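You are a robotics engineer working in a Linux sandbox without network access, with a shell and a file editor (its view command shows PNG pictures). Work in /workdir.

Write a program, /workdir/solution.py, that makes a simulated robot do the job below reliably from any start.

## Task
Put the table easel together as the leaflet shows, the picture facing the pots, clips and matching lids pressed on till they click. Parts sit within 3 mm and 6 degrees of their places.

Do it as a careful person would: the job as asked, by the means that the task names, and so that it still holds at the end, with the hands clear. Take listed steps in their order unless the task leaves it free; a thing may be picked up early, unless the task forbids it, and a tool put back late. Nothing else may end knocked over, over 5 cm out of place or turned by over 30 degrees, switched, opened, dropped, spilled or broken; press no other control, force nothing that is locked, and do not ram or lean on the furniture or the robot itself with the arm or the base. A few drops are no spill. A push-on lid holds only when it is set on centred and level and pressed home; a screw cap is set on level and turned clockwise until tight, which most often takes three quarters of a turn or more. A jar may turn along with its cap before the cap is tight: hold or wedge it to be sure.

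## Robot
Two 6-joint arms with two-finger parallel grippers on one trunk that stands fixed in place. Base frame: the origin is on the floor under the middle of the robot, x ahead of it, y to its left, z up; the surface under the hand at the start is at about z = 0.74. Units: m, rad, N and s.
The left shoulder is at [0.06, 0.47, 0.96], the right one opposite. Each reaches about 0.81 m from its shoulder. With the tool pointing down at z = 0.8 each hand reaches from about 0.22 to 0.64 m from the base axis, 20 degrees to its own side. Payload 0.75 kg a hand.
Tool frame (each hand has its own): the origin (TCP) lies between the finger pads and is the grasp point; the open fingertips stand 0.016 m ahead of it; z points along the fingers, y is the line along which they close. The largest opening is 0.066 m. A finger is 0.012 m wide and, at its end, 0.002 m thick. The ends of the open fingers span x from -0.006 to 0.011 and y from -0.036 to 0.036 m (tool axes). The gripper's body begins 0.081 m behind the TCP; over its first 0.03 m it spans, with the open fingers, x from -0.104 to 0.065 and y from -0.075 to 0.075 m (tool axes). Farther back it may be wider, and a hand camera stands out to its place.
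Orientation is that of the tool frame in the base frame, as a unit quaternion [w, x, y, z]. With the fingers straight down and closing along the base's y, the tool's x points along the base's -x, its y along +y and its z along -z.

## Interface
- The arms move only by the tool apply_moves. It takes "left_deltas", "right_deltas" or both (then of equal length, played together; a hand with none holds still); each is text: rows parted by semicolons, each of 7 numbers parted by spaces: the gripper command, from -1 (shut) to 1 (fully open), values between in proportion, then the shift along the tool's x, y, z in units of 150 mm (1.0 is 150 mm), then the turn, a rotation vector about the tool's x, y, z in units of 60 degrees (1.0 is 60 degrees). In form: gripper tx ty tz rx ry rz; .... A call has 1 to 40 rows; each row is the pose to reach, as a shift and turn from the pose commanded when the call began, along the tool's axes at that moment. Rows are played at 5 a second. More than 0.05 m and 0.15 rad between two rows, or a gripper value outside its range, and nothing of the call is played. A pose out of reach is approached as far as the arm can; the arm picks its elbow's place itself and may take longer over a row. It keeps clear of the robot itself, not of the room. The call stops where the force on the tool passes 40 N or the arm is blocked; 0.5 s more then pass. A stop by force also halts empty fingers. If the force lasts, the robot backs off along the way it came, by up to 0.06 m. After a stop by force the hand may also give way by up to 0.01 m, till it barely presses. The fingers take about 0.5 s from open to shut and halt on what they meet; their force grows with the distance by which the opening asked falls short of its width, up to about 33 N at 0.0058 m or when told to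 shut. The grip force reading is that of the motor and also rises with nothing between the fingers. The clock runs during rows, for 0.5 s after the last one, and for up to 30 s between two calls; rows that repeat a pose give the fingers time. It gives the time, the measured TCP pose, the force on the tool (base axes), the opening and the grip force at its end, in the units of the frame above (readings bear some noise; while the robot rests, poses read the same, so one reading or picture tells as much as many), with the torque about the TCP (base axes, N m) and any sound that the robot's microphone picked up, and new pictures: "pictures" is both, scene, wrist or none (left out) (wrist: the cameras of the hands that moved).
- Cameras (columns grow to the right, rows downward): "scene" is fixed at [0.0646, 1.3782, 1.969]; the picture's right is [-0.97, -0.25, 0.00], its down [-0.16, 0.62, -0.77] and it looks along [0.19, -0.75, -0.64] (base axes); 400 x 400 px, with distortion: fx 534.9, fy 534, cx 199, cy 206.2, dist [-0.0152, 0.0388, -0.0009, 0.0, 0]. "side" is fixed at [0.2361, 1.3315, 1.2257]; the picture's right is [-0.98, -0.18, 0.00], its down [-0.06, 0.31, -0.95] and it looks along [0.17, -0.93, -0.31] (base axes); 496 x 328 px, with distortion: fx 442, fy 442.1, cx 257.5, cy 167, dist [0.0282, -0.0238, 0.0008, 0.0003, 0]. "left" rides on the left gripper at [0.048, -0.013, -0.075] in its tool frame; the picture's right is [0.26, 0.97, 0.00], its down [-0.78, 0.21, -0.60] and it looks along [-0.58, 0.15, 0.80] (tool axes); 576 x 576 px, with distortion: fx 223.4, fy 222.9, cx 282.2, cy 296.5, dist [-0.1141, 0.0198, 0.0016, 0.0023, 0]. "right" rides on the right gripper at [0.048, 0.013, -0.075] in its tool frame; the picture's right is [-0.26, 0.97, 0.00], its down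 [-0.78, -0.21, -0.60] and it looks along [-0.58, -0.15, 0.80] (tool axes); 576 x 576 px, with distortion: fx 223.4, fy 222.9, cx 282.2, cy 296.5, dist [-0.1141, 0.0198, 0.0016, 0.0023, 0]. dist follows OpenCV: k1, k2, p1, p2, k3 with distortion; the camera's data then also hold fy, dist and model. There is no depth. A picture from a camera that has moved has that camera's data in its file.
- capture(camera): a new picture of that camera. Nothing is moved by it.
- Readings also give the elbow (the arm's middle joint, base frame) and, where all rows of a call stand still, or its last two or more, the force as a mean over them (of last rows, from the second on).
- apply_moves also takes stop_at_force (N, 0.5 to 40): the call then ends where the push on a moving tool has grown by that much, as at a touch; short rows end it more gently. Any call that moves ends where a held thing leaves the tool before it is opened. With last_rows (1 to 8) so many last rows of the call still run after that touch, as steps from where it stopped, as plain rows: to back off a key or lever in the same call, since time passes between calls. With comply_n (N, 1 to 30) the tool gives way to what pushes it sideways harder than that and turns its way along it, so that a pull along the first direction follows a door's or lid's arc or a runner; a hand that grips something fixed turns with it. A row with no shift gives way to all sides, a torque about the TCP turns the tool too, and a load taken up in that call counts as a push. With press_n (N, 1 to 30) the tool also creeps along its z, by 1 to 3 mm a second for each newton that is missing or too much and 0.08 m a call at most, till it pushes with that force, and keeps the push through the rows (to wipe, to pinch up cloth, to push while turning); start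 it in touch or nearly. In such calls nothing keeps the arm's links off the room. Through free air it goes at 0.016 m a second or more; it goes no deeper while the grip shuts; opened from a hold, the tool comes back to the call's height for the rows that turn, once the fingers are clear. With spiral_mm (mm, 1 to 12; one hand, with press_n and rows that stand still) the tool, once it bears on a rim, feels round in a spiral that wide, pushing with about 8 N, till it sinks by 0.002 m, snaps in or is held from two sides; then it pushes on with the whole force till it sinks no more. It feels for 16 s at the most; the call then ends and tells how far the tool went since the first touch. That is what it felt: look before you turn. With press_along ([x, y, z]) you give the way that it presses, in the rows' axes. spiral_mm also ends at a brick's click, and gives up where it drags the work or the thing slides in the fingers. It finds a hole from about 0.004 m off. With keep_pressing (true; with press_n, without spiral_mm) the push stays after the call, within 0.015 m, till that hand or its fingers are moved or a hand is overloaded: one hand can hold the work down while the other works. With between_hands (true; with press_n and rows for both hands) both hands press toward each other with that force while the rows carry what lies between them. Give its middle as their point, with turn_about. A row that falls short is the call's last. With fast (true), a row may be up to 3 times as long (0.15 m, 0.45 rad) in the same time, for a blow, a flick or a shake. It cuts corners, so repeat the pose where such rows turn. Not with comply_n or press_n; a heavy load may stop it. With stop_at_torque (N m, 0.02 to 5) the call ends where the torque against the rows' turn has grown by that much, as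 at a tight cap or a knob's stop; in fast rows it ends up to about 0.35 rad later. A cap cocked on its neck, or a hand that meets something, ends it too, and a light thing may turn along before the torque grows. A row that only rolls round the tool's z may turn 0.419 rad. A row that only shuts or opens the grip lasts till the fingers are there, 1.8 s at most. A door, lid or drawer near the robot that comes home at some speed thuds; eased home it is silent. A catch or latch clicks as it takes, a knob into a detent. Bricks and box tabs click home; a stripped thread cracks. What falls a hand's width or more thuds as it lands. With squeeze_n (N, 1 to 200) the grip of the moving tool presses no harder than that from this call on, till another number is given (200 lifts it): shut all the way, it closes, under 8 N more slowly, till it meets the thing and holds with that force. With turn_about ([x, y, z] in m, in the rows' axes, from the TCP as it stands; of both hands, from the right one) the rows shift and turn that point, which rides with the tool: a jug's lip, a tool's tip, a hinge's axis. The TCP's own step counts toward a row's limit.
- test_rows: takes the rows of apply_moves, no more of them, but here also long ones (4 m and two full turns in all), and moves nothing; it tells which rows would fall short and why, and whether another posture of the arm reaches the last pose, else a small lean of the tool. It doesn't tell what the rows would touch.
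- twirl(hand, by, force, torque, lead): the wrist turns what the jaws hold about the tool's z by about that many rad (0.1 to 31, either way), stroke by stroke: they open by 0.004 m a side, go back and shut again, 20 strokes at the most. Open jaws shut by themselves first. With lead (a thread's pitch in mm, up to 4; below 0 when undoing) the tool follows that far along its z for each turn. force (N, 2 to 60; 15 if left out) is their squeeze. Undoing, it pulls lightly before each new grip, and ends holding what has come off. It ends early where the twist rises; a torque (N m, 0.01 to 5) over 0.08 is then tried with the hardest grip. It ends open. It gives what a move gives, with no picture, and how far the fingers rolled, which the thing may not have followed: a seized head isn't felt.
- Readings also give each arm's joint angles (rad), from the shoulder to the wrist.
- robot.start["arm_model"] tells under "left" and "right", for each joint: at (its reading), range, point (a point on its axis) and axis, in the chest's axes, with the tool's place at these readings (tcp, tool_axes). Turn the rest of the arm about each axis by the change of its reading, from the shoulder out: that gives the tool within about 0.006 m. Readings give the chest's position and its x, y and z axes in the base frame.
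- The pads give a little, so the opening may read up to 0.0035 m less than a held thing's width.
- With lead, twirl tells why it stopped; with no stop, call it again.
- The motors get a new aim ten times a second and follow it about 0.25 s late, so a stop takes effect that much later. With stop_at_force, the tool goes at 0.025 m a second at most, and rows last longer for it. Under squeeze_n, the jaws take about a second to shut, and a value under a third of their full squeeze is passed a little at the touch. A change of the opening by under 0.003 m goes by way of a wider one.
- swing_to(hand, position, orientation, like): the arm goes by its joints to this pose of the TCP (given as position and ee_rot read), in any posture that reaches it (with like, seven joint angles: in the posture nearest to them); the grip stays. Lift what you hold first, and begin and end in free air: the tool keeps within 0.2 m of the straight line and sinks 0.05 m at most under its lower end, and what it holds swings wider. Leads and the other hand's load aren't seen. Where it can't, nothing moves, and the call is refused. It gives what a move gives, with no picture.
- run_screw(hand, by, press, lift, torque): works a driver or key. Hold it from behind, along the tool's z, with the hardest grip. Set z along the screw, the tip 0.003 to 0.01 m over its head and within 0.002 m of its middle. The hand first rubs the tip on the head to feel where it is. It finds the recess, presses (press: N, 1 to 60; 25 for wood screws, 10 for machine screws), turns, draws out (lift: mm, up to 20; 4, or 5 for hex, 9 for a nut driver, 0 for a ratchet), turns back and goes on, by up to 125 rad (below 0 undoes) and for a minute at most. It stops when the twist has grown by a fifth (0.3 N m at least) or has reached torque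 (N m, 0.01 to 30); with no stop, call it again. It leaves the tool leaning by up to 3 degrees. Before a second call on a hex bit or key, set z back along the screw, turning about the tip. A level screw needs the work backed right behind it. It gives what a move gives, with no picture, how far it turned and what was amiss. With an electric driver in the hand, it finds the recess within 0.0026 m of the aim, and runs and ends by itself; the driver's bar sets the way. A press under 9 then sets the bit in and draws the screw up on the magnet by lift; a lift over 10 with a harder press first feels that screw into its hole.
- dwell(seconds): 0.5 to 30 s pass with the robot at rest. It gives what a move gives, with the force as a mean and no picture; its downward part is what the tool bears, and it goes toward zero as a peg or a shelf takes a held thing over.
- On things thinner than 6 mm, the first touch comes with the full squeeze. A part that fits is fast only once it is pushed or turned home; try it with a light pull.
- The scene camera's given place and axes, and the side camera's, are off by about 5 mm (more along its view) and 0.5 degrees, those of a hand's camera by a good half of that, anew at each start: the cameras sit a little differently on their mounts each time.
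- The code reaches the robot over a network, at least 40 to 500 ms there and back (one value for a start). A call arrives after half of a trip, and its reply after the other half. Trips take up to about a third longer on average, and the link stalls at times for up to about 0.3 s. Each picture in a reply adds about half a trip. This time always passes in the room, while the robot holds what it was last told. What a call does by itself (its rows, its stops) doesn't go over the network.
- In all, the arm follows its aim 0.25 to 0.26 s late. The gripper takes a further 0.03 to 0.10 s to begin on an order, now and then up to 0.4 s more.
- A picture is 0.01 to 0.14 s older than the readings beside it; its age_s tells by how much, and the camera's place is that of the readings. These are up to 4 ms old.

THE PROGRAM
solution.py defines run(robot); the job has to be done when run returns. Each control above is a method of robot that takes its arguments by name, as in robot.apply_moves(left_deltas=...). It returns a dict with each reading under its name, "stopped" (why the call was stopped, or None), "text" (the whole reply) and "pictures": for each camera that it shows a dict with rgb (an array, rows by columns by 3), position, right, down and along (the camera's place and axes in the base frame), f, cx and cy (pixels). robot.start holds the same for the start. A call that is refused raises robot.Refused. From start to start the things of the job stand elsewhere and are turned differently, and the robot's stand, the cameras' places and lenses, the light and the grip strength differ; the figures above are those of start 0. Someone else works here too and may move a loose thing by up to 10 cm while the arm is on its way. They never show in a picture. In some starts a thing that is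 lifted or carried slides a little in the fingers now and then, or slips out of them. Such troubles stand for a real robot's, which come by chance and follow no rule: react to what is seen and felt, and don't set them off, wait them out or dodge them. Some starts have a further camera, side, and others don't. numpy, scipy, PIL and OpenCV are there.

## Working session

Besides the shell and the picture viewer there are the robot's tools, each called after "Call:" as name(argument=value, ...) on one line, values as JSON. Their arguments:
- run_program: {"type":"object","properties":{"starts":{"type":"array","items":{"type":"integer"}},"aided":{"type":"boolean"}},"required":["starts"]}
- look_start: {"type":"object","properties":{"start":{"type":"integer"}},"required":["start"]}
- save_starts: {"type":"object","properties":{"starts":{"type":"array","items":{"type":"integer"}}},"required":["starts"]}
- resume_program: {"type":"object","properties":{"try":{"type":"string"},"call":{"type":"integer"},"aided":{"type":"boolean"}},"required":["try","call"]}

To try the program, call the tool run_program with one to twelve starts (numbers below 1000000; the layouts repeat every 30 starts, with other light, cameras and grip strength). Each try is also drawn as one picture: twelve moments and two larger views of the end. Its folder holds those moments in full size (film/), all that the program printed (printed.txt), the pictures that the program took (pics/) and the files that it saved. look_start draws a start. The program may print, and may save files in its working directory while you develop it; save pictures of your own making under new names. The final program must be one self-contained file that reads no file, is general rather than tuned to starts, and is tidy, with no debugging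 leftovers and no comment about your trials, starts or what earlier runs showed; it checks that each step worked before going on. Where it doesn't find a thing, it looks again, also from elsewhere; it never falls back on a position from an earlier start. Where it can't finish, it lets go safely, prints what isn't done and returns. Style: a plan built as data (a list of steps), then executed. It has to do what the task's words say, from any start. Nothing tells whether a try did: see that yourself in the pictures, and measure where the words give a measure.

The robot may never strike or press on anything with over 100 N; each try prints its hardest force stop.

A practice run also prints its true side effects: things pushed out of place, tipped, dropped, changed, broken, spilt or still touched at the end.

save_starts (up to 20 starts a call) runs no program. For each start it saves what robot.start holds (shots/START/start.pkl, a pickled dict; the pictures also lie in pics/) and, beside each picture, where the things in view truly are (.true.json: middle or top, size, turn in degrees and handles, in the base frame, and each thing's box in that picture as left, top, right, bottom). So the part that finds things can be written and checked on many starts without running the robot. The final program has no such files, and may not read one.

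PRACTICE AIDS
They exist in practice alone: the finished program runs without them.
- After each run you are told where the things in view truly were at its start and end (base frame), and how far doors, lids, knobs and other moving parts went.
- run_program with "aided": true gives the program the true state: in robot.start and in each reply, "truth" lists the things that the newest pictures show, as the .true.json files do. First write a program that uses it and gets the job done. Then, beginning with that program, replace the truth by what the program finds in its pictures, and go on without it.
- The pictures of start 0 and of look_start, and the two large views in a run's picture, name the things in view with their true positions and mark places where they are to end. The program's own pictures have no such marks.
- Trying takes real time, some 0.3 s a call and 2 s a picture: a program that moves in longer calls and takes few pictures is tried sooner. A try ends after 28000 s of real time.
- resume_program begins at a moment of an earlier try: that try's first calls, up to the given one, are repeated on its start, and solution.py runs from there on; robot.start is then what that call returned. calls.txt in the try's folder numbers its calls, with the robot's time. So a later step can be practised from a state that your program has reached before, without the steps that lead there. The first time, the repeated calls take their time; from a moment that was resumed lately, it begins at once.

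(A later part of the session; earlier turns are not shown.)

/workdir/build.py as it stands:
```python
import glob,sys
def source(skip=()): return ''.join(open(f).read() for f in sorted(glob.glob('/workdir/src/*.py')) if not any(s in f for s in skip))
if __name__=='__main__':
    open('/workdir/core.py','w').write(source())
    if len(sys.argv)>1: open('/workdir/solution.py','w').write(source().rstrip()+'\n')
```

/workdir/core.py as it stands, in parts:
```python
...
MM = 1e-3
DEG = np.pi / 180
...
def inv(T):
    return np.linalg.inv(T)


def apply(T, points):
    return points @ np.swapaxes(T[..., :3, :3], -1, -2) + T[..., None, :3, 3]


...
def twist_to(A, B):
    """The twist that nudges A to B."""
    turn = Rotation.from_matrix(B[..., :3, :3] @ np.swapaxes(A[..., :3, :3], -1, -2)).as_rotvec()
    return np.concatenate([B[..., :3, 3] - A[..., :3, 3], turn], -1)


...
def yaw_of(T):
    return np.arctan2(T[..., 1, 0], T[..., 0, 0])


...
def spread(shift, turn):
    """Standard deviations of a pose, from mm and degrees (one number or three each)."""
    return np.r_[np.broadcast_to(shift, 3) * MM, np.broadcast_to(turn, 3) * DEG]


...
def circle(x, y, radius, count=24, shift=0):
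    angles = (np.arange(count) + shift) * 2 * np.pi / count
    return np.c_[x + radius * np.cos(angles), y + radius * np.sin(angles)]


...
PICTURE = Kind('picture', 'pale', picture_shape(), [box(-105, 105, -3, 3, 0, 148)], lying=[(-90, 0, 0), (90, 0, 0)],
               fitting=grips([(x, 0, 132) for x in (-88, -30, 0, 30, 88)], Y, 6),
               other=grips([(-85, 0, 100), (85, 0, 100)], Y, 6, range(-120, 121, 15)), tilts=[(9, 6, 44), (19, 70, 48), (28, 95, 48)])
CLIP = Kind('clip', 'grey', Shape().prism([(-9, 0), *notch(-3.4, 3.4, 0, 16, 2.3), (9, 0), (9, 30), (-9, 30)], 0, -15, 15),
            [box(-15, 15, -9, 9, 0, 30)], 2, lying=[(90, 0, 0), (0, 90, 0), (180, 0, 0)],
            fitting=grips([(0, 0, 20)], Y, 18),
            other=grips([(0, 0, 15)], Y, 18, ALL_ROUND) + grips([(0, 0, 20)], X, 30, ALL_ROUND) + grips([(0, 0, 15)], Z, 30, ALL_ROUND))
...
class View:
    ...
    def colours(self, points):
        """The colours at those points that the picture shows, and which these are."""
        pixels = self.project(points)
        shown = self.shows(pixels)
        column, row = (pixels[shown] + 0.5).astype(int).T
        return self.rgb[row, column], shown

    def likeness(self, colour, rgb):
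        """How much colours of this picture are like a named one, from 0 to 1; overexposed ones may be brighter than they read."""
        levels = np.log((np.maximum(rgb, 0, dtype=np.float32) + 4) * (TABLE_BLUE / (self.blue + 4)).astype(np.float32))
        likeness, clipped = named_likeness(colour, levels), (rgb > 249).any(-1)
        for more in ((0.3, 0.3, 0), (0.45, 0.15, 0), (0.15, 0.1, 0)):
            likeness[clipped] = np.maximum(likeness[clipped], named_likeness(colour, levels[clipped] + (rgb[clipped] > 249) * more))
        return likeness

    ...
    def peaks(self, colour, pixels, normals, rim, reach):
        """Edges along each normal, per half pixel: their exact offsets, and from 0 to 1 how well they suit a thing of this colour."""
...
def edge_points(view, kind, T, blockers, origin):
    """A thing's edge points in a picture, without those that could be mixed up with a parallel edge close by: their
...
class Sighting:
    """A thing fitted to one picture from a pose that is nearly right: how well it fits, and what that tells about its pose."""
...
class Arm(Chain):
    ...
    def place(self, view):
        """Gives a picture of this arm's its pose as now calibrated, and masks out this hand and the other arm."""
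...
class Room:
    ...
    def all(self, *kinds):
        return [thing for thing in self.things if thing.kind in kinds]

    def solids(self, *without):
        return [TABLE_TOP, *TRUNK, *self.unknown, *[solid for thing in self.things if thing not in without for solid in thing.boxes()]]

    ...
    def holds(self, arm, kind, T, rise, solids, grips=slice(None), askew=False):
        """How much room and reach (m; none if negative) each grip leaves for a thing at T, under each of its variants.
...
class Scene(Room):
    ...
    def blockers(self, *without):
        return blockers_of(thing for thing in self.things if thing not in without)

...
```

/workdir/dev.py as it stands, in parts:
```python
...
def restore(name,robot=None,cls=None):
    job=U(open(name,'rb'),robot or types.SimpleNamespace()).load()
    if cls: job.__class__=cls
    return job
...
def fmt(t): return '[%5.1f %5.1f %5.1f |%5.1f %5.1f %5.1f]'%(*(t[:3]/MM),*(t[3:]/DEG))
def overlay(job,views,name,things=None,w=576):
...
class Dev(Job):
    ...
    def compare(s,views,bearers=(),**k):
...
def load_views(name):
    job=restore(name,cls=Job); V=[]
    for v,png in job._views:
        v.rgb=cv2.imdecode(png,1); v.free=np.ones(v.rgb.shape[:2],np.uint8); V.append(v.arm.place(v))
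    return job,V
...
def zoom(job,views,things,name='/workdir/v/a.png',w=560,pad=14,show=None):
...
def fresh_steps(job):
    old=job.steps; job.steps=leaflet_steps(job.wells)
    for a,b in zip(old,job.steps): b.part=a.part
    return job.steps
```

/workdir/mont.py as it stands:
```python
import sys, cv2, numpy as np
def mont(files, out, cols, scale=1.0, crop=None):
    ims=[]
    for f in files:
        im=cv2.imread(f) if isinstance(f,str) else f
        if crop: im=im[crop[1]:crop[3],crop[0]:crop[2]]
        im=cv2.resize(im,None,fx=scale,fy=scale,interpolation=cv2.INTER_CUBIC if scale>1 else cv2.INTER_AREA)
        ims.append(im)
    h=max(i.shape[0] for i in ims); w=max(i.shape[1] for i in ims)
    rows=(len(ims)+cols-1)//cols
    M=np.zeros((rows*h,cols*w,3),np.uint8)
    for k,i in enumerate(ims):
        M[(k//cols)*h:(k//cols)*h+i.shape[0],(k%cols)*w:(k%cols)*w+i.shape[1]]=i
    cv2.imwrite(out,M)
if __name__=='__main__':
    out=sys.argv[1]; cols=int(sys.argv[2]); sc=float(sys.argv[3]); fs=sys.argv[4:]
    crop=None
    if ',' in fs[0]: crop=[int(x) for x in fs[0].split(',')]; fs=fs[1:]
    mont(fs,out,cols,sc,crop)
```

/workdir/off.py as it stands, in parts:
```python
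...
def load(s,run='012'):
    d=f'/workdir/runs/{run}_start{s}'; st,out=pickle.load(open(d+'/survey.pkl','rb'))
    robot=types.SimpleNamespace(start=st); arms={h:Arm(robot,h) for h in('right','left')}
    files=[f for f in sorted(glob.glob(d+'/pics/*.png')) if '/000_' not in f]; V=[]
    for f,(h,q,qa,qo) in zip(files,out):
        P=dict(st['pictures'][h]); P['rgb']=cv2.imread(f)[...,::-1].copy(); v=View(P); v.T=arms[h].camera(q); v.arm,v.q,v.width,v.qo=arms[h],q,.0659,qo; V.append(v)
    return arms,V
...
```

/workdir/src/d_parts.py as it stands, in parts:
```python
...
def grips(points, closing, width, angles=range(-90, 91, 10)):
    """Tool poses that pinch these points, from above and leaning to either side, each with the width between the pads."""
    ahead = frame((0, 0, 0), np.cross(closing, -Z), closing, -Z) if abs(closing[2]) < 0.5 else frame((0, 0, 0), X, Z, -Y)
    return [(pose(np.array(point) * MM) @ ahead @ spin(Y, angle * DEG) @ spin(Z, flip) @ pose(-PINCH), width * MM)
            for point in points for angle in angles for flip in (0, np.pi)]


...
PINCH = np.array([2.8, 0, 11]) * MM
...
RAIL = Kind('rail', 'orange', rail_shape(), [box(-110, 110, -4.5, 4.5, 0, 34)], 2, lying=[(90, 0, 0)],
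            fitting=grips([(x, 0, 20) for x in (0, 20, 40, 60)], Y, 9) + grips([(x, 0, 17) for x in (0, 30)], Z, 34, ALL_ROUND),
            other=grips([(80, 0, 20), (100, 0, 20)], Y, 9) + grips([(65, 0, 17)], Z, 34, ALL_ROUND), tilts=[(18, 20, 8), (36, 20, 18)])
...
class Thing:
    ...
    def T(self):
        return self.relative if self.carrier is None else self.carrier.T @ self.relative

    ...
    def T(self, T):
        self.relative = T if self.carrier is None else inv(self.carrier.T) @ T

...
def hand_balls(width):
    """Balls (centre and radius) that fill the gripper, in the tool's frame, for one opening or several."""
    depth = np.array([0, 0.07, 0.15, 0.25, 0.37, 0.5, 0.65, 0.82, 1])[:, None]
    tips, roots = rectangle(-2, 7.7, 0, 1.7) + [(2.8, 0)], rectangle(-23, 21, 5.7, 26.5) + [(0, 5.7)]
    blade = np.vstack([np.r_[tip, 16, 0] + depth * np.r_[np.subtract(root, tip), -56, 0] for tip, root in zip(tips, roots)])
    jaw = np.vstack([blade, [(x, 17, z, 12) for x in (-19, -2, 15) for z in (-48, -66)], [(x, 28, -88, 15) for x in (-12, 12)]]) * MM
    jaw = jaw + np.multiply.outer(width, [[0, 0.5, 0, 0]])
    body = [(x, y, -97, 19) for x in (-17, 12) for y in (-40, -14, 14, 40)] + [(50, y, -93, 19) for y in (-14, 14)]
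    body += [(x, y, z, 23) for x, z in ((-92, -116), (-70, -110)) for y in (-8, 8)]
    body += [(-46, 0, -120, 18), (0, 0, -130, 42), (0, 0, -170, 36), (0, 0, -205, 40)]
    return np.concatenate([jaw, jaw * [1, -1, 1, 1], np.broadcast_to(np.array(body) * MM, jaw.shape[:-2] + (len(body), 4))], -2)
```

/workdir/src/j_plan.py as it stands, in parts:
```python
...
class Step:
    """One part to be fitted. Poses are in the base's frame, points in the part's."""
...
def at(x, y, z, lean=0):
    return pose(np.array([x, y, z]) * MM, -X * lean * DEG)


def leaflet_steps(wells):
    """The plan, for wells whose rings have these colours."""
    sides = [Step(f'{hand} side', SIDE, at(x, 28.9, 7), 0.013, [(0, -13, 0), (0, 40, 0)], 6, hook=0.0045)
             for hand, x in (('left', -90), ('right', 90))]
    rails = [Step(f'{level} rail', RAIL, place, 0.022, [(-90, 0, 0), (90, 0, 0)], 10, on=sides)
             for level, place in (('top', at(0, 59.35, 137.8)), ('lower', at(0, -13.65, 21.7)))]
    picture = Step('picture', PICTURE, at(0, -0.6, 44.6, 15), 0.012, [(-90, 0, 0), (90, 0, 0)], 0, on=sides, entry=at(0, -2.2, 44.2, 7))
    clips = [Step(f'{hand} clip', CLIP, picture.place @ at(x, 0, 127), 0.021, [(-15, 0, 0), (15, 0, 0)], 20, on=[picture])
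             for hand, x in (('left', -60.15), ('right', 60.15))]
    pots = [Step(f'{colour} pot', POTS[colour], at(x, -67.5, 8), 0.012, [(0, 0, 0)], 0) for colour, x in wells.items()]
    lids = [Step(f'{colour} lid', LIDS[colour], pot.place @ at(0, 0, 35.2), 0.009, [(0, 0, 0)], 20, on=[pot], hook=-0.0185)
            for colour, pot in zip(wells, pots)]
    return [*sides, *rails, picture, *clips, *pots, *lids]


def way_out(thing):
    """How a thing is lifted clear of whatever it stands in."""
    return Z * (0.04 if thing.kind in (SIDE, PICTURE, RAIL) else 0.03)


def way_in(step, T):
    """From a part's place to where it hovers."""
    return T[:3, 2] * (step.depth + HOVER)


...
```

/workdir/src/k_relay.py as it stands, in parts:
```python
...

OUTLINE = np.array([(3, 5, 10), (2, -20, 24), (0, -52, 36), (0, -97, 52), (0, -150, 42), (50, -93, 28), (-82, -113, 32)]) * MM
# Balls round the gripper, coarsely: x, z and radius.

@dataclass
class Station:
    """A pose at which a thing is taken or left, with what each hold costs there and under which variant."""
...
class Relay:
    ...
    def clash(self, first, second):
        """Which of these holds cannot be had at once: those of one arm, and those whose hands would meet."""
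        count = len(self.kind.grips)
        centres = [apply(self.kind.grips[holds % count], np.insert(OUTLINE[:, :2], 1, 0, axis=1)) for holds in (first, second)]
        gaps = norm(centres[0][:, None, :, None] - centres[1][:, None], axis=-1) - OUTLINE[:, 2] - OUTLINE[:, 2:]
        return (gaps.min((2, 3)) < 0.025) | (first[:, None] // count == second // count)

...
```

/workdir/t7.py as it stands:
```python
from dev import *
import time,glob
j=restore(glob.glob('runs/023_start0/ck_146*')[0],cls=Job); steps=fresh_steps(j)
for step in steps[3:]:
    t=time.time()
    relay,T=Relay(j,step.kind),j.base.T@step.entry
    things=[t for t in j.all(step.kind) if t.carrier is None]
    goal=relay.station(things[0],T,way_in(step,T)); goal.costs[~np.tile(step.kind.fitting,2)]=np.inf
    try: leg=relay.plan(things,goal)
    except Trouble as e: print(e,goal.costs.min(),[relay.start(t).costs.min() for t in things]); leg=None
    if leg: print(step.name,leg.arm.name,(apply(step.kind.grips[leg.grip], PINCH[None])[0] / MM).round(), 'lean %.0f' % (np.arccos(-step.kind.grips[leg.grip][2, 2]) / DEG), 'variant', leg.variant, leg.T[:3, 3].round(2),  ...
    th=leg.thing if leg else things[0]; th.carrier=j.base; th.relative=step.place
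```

View /workdir/v/a.png

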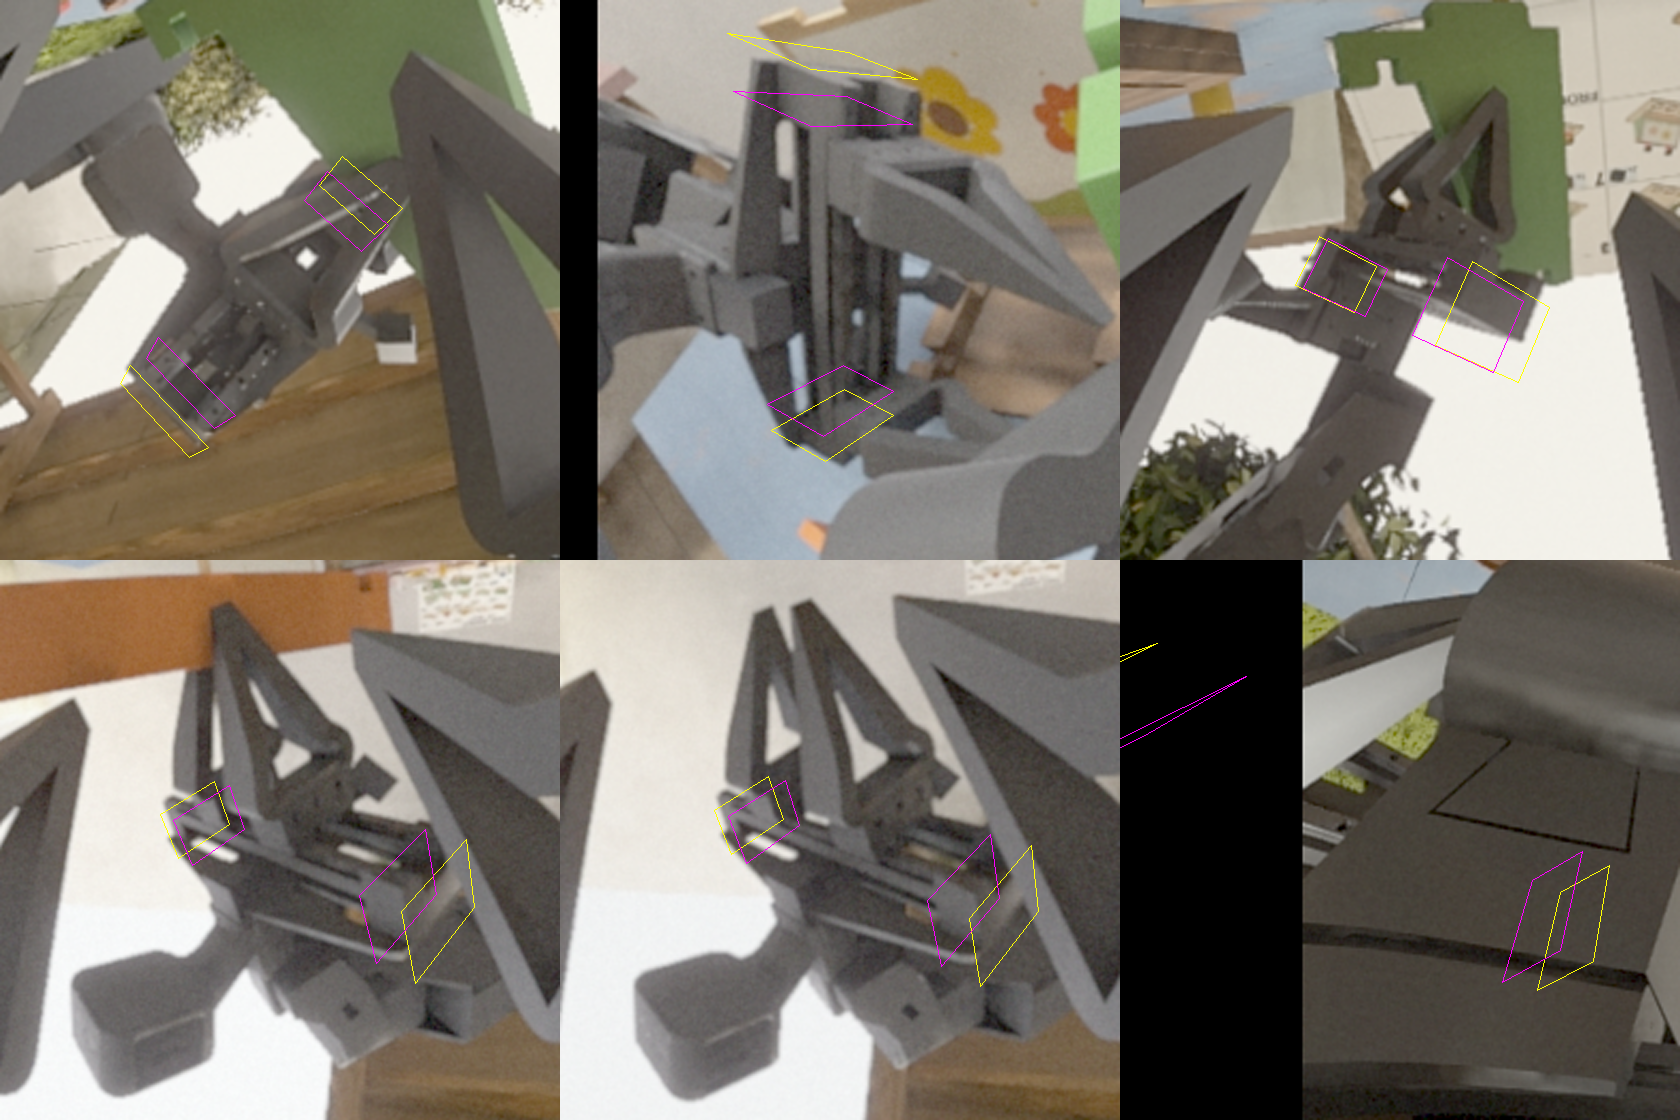

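```bash
cd /workdir && python3 - <<'EOF'
p='src/d_parts.py'; s=open(p).read()
a=s.index("    jaw = np.vstack([blade,"); b=s.index("    body += [(x, y, z, 23)")
s=s[:a]+'''    jaw = np.vstack([blade, [(x, 17, z, 12) for x in (-19, -2, 15) for z in (-48, -66)]]) * MM
    jaw = jaw + np.multiply.outer(width, [[0, 0.5, 0, 0]])
    body = [(x, y, -92, 14) for x in (-8, 8) for y in range(-60, 61, 20)] + [(x, y, -104, 15) for x in (-22, 20) for y in (-18, 18)]
    body += [(x, y, z, 0) for x in (-21, -7, 7, 21) for y in (-75, 75) for z in (-78, -102)] + [(50, y, -93, 19) for y in (-14, 14)]
'''+s[b:]
s=s.replace("body += [(x, y, z, 23) for x, z in","body += [(x, y, z, 25) for x, z in")
open(p,'w').write(s)
p='src/k_relay.py'; s=open(p).read()
a=s.index("OUTLINE = "); b=s.index("@dataclass\nclass Station")
s=s[:a]+'''OUTLINE = np.array([(3, 0, 5, 10), (2, 0, -20, 24), (0, 0, -52, 36), (0, -48, -92, 32), (0, 48, -92, 32), (0, 0, -110, 42), (0, 0, -160, 42),
                    (50, 0, -93, 28), (-82, 0, -113, 32)]) * MM  # a few balls round the gripper


'''+s[b:]
s=s.replace("np.insert(OUTLINE[:, :2], 1, 0, axis=1))","OUTLINE[:, :3])").replace("- OUTLINE[:, 2] - OUTLINE[:, 2:]","- OUTLINE[:, 3] - OUTLINE[:, 3:]")
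open(p,'w').write(s)
p='src/j_plan.py'; s=open(p).read()
a=s.index("    rails = [Step"); b=s.index("    picture = Step")
s=s[:a]+'''    ends = [(-90, 0, 0), (90, 0, 0)]
    rails = [Step('top rail', RAIL, at(0, 59.35, 137.8), 0.022, ends, 5, on=sides),
             Step('lower rail', RAIL, at(0, -13.65, 21.7), 0.021, ends, 0, on=sides, entry=at(0, -12, 23, -7))]
'''+s[b:]
s=s.replace("0.012, [(-90, 0, 0), (90, 0, 0)], 0, on=sides, entry","0.012, ends, 0, on=sides, entry")
open(p,'w').write(s)
EOF
python3 build.py; python3 t7.py; cat > an2.py <<'EOF'
from dev import *
import sys,glob
j=restore(glob.glob('runs/'+sys.argv[1]+'*')[0],cls=Job); st=fresh_steps(j)[int(sys.argv[2])]; k=st.kind; T=j.base.T@st.entry
np.set_printoptions(linewidth=220,suppress=True)
P=apply(k.grips,PINCH[None])[:,0]; lean=np.arctan2(k.grips[:,0,2]+k.grips[:,1,2],-k.grips[:,2,2])/DEG
def show(m):
    out={}
    for s,g in zip(*np.nonzero(m>0)): out.setdefault((int(s) if not k.round else 0,tuple((P[g]/MM).round().astype(int).tolist()),round(k.widths[g]*1e3),g%2),{}).setdefault(int(round(lean[g])),round(m[s,g]*1e3))
    for key,v in out.items(): print('      ',key[0],key[1],key[2],'flip',key[3],' '.join('%d:%d'%x for x in sorted(v.items())))
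if len(sys.argv)>3:
  for th in [t for t in j.all(k) if t.carrier is None]:
    for a in j.arms:
        print(a.name,'take',th.T[:3,3].round(2),round(yaw_of(th.T)/DEG)); show(j.holds(a,k,th.T,way_out(th),j.solids(th),askew=True))
for a in j.arms: print(a.name,'give'); show(j.holds(a,k,T,way_in(st,T),j.solids()))
EOF
python3 an2.py 023_start0/ck_146 3
```

```text
lower rail left [100.   0.  20.] lean 50 variant 0 [0.58 0.46 0.74] False None 0.8s
picture left [  0.   0. 132.] lean 10 variant 0 [0.43 0.07 0.78] True None 0.2s
left clip left [ 0.  0. 20.] lean 0 variant 0 [0.42 0.14 0.91] True None 0.1s
right clip left [ 0.  0. 20.] lean 15 variant 0 [0.58 0.23 0.74] False None 0.3s
yellow pot right [ 0.  0. 25.] lean 35 variant 14 [0.33 0.09 0.75] True None 0.3s
red pot right [ 0.  0. 25.] lean 10 variant 0 [0.38 0.03 0.75] True None 0.5s
brown pot right [ 0.  0. 25.] lean 5 variant 0 [ 0.43 -0.03  0.75] True None 0.4s
yellow lid left [0. 0. 8.] lean 5 variant 0 [0.33 0.09 0.78] True None 0.4s
red lid left [0. 0. 8.] lean 0 variant 20 [0.38 0.03 0.78] True None 0.6s
brown lid right [0. 0. 8.] lean 5 variant 19 [ 0.43 -0.03  0.78] True None 0.5s
right give
left give
       0 (0, 0, 20) 9 flip 0 0:5 10:4 20:4
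       0 (20, 0, 20) 9 flip 0 0:4 10:4 20:4 30:4
       0 (40, 0, 20) 9 flip 0 10:4 20:4 30:5
       0 (60, 0, 20) 9 flip 0 10:4 20:4 30:4
       1 (0, 0, 20) 9 flip 1 -20:4 -10:4 0:5
       1 (20, 0, 20) 9 flip 1 -20:4 -10:4 0:5 10:1
       1 (40, 0, 20) 9 flip 1 -10:4 0:5 10:4
       1 (60, 0, 20) 9 flip 1 0:5 10:4
```

Call:
resume_program(try="023_start0", call=146)

```text
start 0: the program crashed; ended at 472 s after 112 calls; force stops 0; side effects: none; picture: runs/027_start0/film.png
truly, at the start (base frame, m): easel base middle [0.438, 0.041, 0.75], turned -92.0 degrees; green easel side middle [0.505, -0.204, 0.833], turned -89.0 degrees; green easel side middle [0.507, -0.274, 0.833], turned -89.0 degrees; orange cross rail middle [0.29, 0.259, 0.757], turned -85.0 degrees; orange cross rail middle [0.551, 0.375, 0.757], turned 119.0 degrees; picture board middle [0.511, 0.344, 0.828], turned -73.0 degrees; yellow paint pot middle [0.671, -0.292, 0.762], turned 22.0 degrees; red paint pot middle [0.412, -0.136, 0.762], turned 108.0 degrees; brown paint pot middle [0.389, -0.249, 0.762], turned -18.0 degrees; black picture clip middle [0.614, 0.217, 0.755], turned -111.0 degrees; black picture clip middle [0.372, 0.461, 0.755], turned -168.0 degrees; yellow pot lid middle [0.221, 0.157, 0.746], turned -146.0 degrees; red pot lid middle [0.267, 0.013, 0.746], turned 0.0 degrees; brown pot lid middle [0.28, -0.119, 0.746], turned -168.0 degrees; slotted rest middle [0.461, 0.329, 0.753], turned -73.0 degrees; slotted block middle [0.517, -0.239, 0.755], turned -89.0 degrees
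truly, at the end (base frame, m): easel base middle [0.438, 0.059, 0.75], turned -53.0 degrees; green easel side middle [0.408, 0.149, 0.823], turned -53.0 degrees; green easel side middle [0.516, 0.005, 0.823], turned -53.0 degrees; orange cross rail middle [0.486, 0.095, 0.895], turned 127.0 degrees; orange cross rail middle [0.428, 0.051, 0.78], turned -53.0 degrees; picture board middle [0.451, 0.069, 0.855], turned -53.0 degrees; yellow paint pot middle [0.671, -0.292, 0.762], turned 22.0 degrees; red paint pot middle [0.412, -0.136, 0.762], turned 108.0 degrees; brown paint pot middle [0.389, -0.249, 0.762], turned -18.0 degrees; black picture clip middle [0.614, 0.217, 0.755], turned -111.0 degrees; black picture clip middle [0.432, 0.13, 0.92], turned 126.0 degrees; yellow pot lid middle [0.221, 0.157, 0.746], turned -146.0 degrees; red pot lid middle [0.267, 0.013, 0.746], turned 0.0 degrees; brown pot lid middle [0.28, -0.119, 0.746], turned -168.0 degrees; slotted rest middle [0.461, 0.329, 0.753], turned -74.0 degrees; easel leaflet middle [0.778, 0.045, 0.873], turned -99.0 degrees
  0.3  0.4]
picture
  leg left [  0.   0. 132.] lean 20 variant 0 [0.43 0.07 0.78] True None
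  #192 confirm picture True [  0.2  -1.2   0.0 |  0.0  -0.0   0.0]
  #194 confirm picture True [ -0.0   0.3   0.3 |  0.3  -0.1  -0.0]
    hover [[1.9, 4.6, 25.6], [1.9, 5.6, 24.4]] [0.7 0.4 0.3] [-14.8  12.7  -4.4] [0.88 0.69 0.82 0.8 ]
    near [[-0.4, 1.1, 16.2], [-0.4, 1.3, 15.7]] [-0.2  0.2  0. ] [ 18.1 -15.    0.5] [0.87 0.68 0.81 0.79]
    in [[-1.9, -0.9, 1.2], [-1.9, -1.7, 0.1]] [ 0.   0.3 -0.3] [ 3.5 -2.6  6.2] [0.89 0.64 0.81 0.8 ]
    down [[-0.7, -1.3, 0.4], [-0.7, -2.0, -0.1]] [-0.1  0.1 -0.2] [ 0.   0.9 10. ] [0.89 0.77 0.8  0.8 ]
    left [[-0.2, -0.7, 1.2], [-0.2, -1.6, 0.3]] [-0.2 -2.7  0.5  9.5  0.2 -0.3]
left clip
  leg left [ 0.  0. 20.] lean 0 variant 0 [0.42 0.14 0.91] True None
  #220 confirm clip True [  0.4   0.1  -0.6 | -0.5   0.0  -0.6]
  #222 confirm clip True [  0.1  -0.0  -0.6 |  0.3   0.3   0.1]
    hover [[-0.5, 2.9, 35.2], [-0.5, 2.8, 34.4]] [-0.3  1.6 -0.6] [-19.   13.3  -6.6] [0.95 0.46 0.29]
    near [[-0.2, -3.1, 27.9], [-0.2, -3.2, 28.7]] [ 1.2 -1.5  0.2] [ 21.3 -15.6   3.9] [0.92 0.63 0.31]
    in [[1.0, -7.9, 14.4], [1.0, -7.9, 14.3]] [ 2.2  0.1 -0.1] [ 6.3 -3.4  5.6] [0.89 0.64 0.33]
   #239 apply_moves stopped: None ['heard: snap']
    down [[1.1, -7.2, -0.4], [1.1, -7.6, -0.2]] [-0.7 -0.4 -0.5] [ 9.  -8.2 14.7] [0.89 0.56 0.4 ]
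    push 5 [[-0.6, -6.6, -0.7], [-0.6, -6.9, -0.3]] [-0.8 -0.9 -0.4] [-4.5  1.   5.1] [0.91 0.56 0.43]
    push 10 [[-1.4, -8.7, -0.7], [-1.4, -9.1, -0.6]] [ 0.1 -0.4 -0.8] [-4.4  3.4  8.5] [0.89 0.62 0.31]
    push 15 [[0.9, -8.2, -2.6], [0.9, -8.6, -3.0]] [ 0.3  0.4 -1. ] [-3.5  2.9 14.2] [0.87 0.63 0.3 ]
    push 20 [[1.1, -3.8, -4.3], [1.1, -4.4, -3.3]] [-0.7 -2.2 -0.8] [16.7 -8.6 25.4] [0.92 0.63 0.36]
    left [[0.6, -3.9, -2.6], [0.6, -4.3, -2.1]] [ 0.6 -4.5 -1.2 -0.4 -1.1 -0.4]
right clip
Traceback (most recent call last):
  File "solution.py", line 8, in run
    print(step.name); j.fit(step); j.ck(step.name)
                      ~~~~~^^^^^^
  File "/workdir/core.py", line 1913, in fit
    leg = relay.plan(things, goal)
  File "/workdir/core.py", line 1859, in plan
    raise Trouble(f'no hand can bring the {self.kind.name} there')
core.Trouble: no hand can bring the clip there
```

```bash
cd /workdir && head -14 runs/027_start0/printed.txt; ls runs/027_start0 | tr '\n' ' '; python3 -c "
from mont import mont
import cv2
mont([cv2.imread('runs/027_start0/o_%d.jpg'%n) for n in (215,231,238,258) if __import__('os').path.exists('runs/027_start0/o_%d.jpg'%n)],'v/a.png',1)"
```

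```text
lower rail
  leg left [100.   0.  20.] lean 50 variant 0 [0.58 0.46 0.74] False None
  #148 confirm rail True [  1.2   0.2  -5.0 | -0.3  -0.5  -0.2]
  #150 confirm rail True [  0.2  -0.4  -0.7 |  0.6   0.4   0.1]
  #161 confirm rail True [  1.8  -1.1  -1.0 |  0.1  -0.1  -0.8]
  leg left [ 0.  0. 20.] lean 0 variant 0 [0.42 0.06 0.76] True None
  #163 confirm rail True [ -1.4   0.5  -0.8 |  1.1   0.2  -0.3]
  #165 confirm rail True [ -0.0   0.2  -1.0 |  0.3  -0.0  -0.1]
    hover [[5.2, 2.2, 39.2], [5.1, 3.6, 41.1]] [ 0.7 -0.6  0.4] [-13.9  17.    1.7] [0.89 0.78 0.75 0.86]
    near [[-2.2, 0.3, 24.3], [-2.2, 0.3, 22.5]] [-0.2  0.6  0.1] [ 3.4 -6.3  5.2] [0.87 0.75 0.75 0.87]
    in [[-3.2, 0.5, 11.4], [-3.2, 0.2, 10.2]] [ 0.   0.4 -0.1] [-4.3  1.8  6.9] [0.88 0.73 0.74 0.87]
    down [[-1.1, 0.4, 8.1], [-1.1, 0.3, 9.1]] [-0.7 -0.3 -0.1] [-8.   6.7 18.3] [0.88 0.71 0.71 0.89]
    left [[-1.0, -0.4, 0.4], [-1.0, 0.8, -0.5]] [-1.   1.8  1.2  4.4  0.3  0.4]
picture
calls.txt ck_173_hover.pkl ck_190_lower_rail.pkl ck_201_hover.pkl ck_218_picture.pkl ck_229_hover.pkl ck_258_fail.pkl ck_258_left_clip.pkl cmp_175.pkl cmp_179.pkl cmp_182.pkl cmp_185.pkl cmp_190.pkl cmp_203.pkl cmp_207.pkl cmp_210.pkl cmp_213.pkl cmp_218.pkl cmp_231.pkl cmp_235.pkl cmp_238.pkl cmp_241.pkl cmp_244.pkl cmp_247.pkl cmp_250.pkl cmp_253.pkl cmp_258.pkl film film.png o_148.jpg o_150.jpg o_161.jpg o_163.jpg o_165.jpg o_175.jpg o_179.jpg o_182.jpg o_185.jpg o_190.jpg o_192.jpg o_194.jpg o_203.jpg o_207.jpg o_210.jpg o_213.jpg o_218.jpg o_220.jpg o_222.jpg o_231.jpg o_235.jpg o_238.jpg o_241.jpg o_244.jpg o_247.jpg o_250.jpg o_253.jpg o_258.jpg pics printed.txt solution.py 
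```

```bash
cd /workdir && cat > z.py <<'EOF'
from dev import *
import sys
# z.py run call kind [call kind ...]
from mont import mont
ims=[]
for n,kind in zip(sys.argv[2::2],sys.argv[3::2]):
    j,V=load_views('runs/%s/cmp_%03d.pkl'%(sys.argv[1],int(n)))
    ts=[t for t in j.things if kind in t.kind.name and t.carrier is not None or kind=='base' and t is j.base]
    held=[t for t in ts if t.carrier in j.arms]
    for v in V:
        zoom(j,[v],held or ts,'/tmp/z.png',pad=30 if kind in('clip','lid','pot') else 14); ims.append(cv2.imread('/tmp/z.png')[:560,:560])
mont(ims,'v/a.png',3 if len(ims)>4 else 2)
EOF
python3 z.py 027_start0 218 picture 235 clip 258 clip
```

```text
(no output)
```

View /workdir/v/a.png

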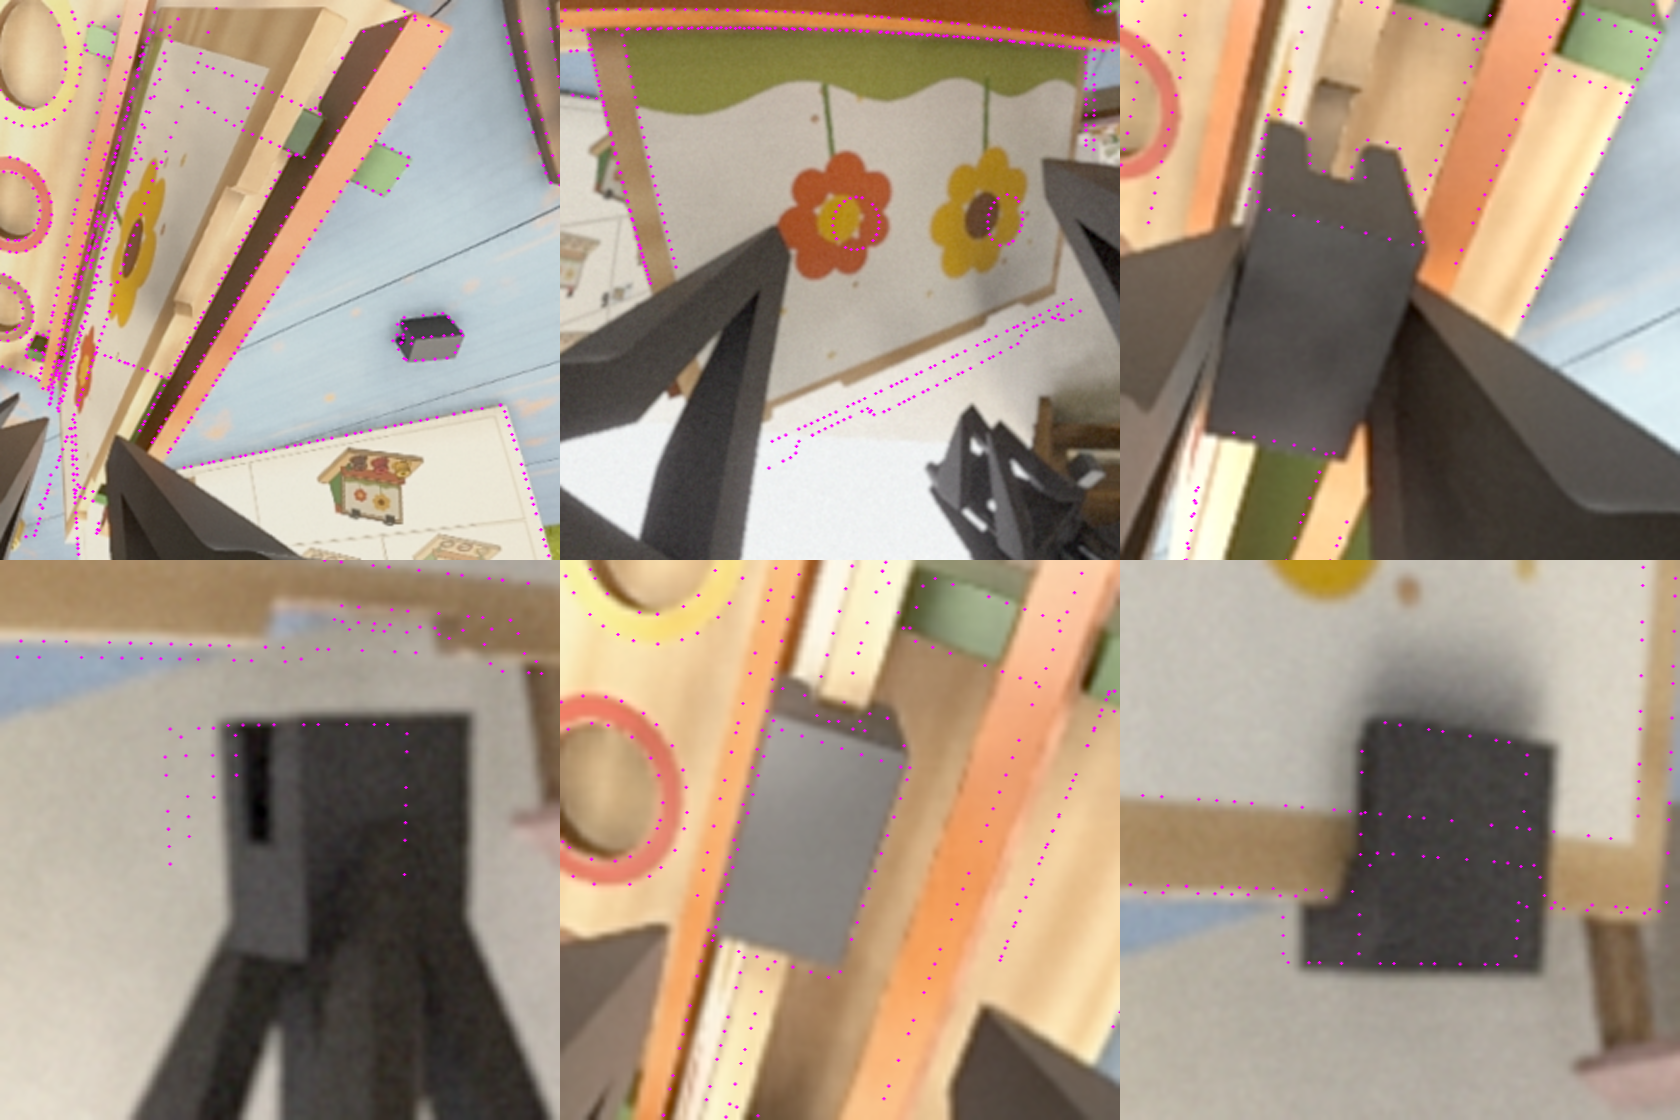

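```bash
cd /workdir && python3 an2.py 027_start0/ck_258_fail 6 x | cut -c1-200; cat > t11.py <<'EOF'
from dev import *
np.set_printoptions(linewidth=200,suppress=True,precision=1)
for n in (218,231,235,238,241,258):
    j,V=load_views('runs/027_start0/cmp_%d.pkl'%n); st=fresh_steps(j)
    pic=j.all(PICTURE)[0]; pic.carrier=j.base; pic.relative=at(0,-3,44.6,16.5)
    bs=[pic]+[c for c in j.all(CLIP) if c.carrier is j.base]
    if n==258: bs[1].relative=pic.relative@at(-60.15,0,127)
    if n>218:
      for a in j.arms:
        a.trim=np.eye(4)
        if a.load: a.load.relative=inv(CLIP.grips[a.grip])
      V=[v.arm.place(v) for v in V]
    q=j.compare(V,bs)
    print(n,pic.relative[:3,3]*1e3,twist_to(np.eye(4),pic.relative)[3:]/DEG,np.round(list(q.values()),2).tolist(),[fmt(twist_to(at(-60.15,0,127),inv(pic.T)@c.T)) for c in j.all(CLIP) if c.carrier])
EOF
python3 t11.py
```

```text
right take [0.61 0.23 0.74] 70
left take [0.61 0.23 0.74] 70
       0 (0, 0, 20) 30 flip 0 -30:5 -15:11
       1 (0, 0, 20) 30 flip 1 15:11 30:5
right give
left give
218 [-0.6 -2.6 45. ] [-16.2   0.   -0.1] [0.87, 0.86] []
231 [-0.2 -2.4 44.5] [-16.3  -0.1   0.1] [0.94, 0.89, 0.43] ['[  1.8   0.7  38.2 |  1.2   0.8  -0.0]']
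235 [-0.5 -2.3 44.6] [-16.2   0.    0.1] [0.92, 0.89, 0.48] ['[  2.2  -0.0  29.4 |  1.5  -1.3  -0.0]']
238 [-1.4 -2.7 45.8] [-14.5   0.1   0.2] [0.46, 0.72, 0.37] ['[  0.7   1.4  11.1 | -3.7  -0.4  -0.0]']
241 [-0.7 -4.2 44.3] [-17.9   0.4   1.1] [0.44, 0.51, 0.33] ['[ -0.0 -16.7  -3.8 | -1.5  -0.5  -1.3]']
258 [-0.2 -2.2 44.4] [-16.4  -0.1  -0.1] [0.52, 0.7, 0.24] ['[  0.3  -0.3   0.7 | -0.5  -0.3   0.3]']
```

```bash
cd /workdir && cat > t11.py <<'EOF'
from dev import *
from mont import mont
np.set_printoptions(linewidth=200,suppress=True,precision=1)
ims=[]
for n in (231,238,258):
    j,V=load_views('runs/027_start0/cmp_%d.pkl'%n); st=fresh_steps(j)
    pic=j.all(PICTURE)[0]; pic.carrier=j.base; pic.relative=at(0,-2.5,44.6,16.2)
    bs=[pic]+[c for c in j.all(CLIP) if c.carrier is j.base]
    if n==258: bs[1].relative=pic.relative@at(-60.15,0,127)
    for a in j.arms:
        a.trim=np.eye(4)
        if a.load: a.load.relative=inv(CLIP.grips[a.grip])
    V=[v.arm.place(v) for v in V]
    T0=[a.T for a in j.arms]
    q=j.compare(V,bs)
    print(n,pic.relative[:3,3]*1e3,twist_to(np.eye(4),pic.relative)[3:]/DEG,np.round(list(q.values()),2).tolist(),[fmt(twist_to(at(-60.15,0,127),inv(pic.T)@c.T)) for c in j.all(CLIP) if c.carrier])
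    print([fmt(twist_to(T,a.T)) for T,a in zip(T0,j.arms)])
    overlay(j,V,'/tmp/o.png'); ims.append(cv2.imread('/tmp/o.png'))
cv2.imwrite('v/a.png',np.vstack(ims))
EOF
python3 t11.py
```

```text
231 [-0.1 -2.4 44.6] [-16.1  -0.1   0.1] [0.94, 0.89, 0.43] ['[  1.8   0.7  38.2 |  1.2   0.7  -0.1]']
['[  0.5  -0.2  -0.8 |  0.1   0.2   0.1]', '[  0.0   0.5   0.2 |  0.0   0.2  -0.0]']
238 [-0.9 -2.3 45.6] [-14.7  -0.    0.2] [0.45, 0.76, 0.32] ['[  0.6   1.4  11.6 | -3.6  -0.1   0.1]']
['[ -0.6  -6.7   3.7 |  0.5  -1.0  -0.7]', '[  1.9   3.9  -1.3 | -2.0   2.0   0.5]']
258 [-0.  -2.1 44.5] [-16.2  -0.1  -0.1] [0.51, 0.64, 0.17] ['[ -0.1  -0.5   1.3 | -0.3   0.2   0.1]']
['[  1.6  -0.1   3.7 |  0.8  -1.7  -0.8]', '[ -1.0   0.2  -0.4 |  0.2   0.6   0.2]']
```

View /workdir/v/a.png

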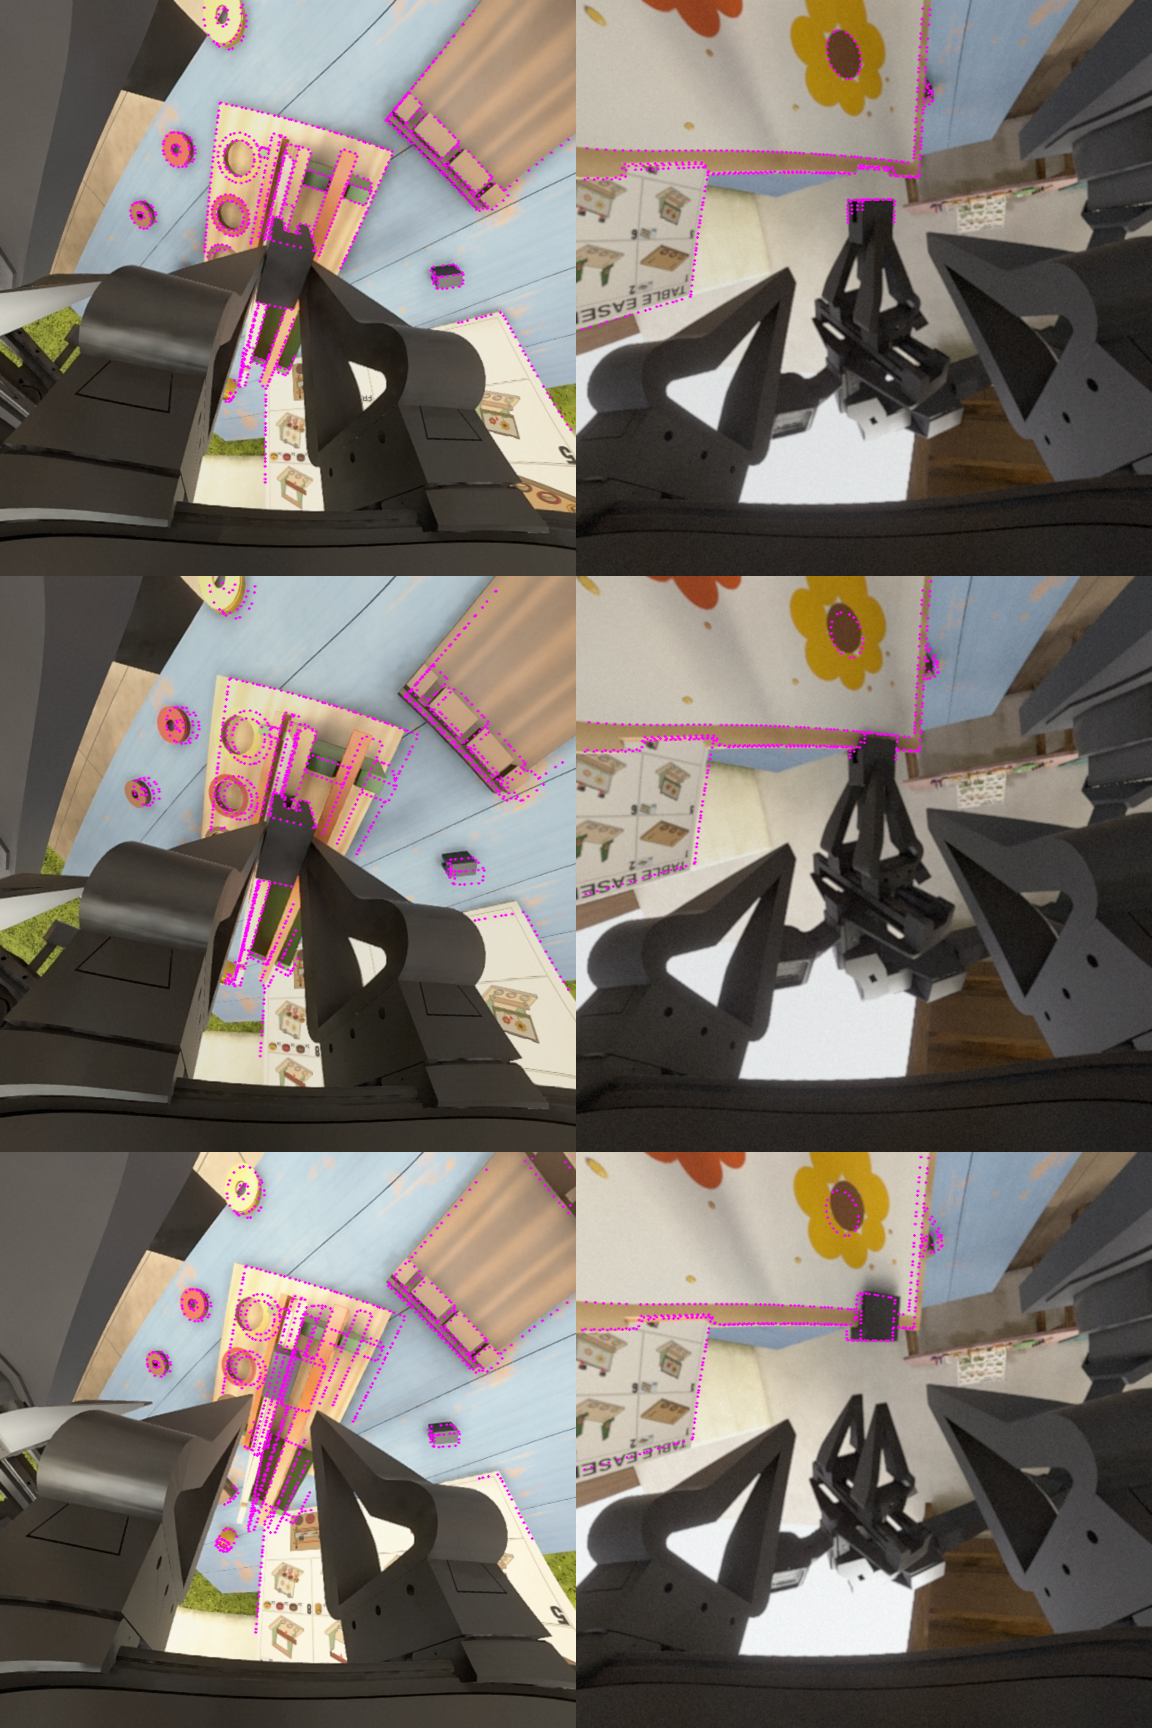

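```bash
cd /workdir && cat > t11.py <<'EOF'
from dev import *
from mont import mont
np.set_printoptions(linewidth=200,suppress=True,precision=2)
ims=[]
for n in (231,235):
    j,V=load_views('runs/027_start0/cmp_%d.pkl'%n); st=fresh_steps(j)
    pic=j.all(PICTURE)[0]; pic.carrier=j.base; pic.relative=at(0,-2.5,44.6,16.2)
    for a in j.arms:
        a.trim=np.eye(4)
        if a.load: a.load.relative=inv(CLIP.grips[a.grip]); c=a.load
    V=[v.arm.place(v) for v in V]
    q=j.compare(V,[pic])
    for v in V:
        s=Sighting(v,CLIP,c.T,spread(1,.7),j.blockers(c)); print(n,s.quality,s.count)
        px,nr,rim,_=edge_points(v,CLIP,c.T,j.blockers(c),c.T[:3,3]); ex,stg=v.peaks('grey',px,nr,rim,2.5); ex2,stg2=v.peaks(None,px,nr,rim,2.5)
        lo=(px.min(0)-15).astype(int); sz=int((px.max(0)+15-lo).max()); k=560/sz
        im=cv2.resize(np.ascontiguousarray(255*(v.rgb[lo[1]:lo[1]+sz,lo[0]:lo[0]+sz,::-1]/255.)**.6).astype(np.uint8),None,fx=k,fy=k,interpolation=cv2.INTER_CUBIC)
        for p,a,b in zip(px,stg.max(1),stg2.max(1)):
            cv2.circle(im,tuple(((p-lo+.5)*k).astype(int).tolist()),3,(0,255,0) if a>.45 else (0,255,255) if b>.45 else (0,0,255),-1)
        ims.append(im); mid=v.colours(apply(c.T,np.array([[0,0,.03],[.015,0,.02],[-.015,0,.02],[0,-.009,.005]])))[0]; print(mid,v.likeness('grey',mid),v.blue)
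mont(ims,'v/a.png',2)
EOF
python3 t11.py
```

```text
231 0.4008260572378328 38
[[40 35 33]
 [45 40 38]
 [55 46 38]] [0.21 0.52 0.  ] [141. 156. 165.]
231 0.4870546510900435 48
[[28 25 23]] [0.] [141. 161. 181.]
235 0.42055141730611656 37
[[50 46 43]
 [55 49 47]
 [65 56 48]] [0.99 0.61 0.  ] [141. 156. 165.]
235 0.5803998308603179 36
[[30 27 24]] [0.] [141. 161. 181.]
```

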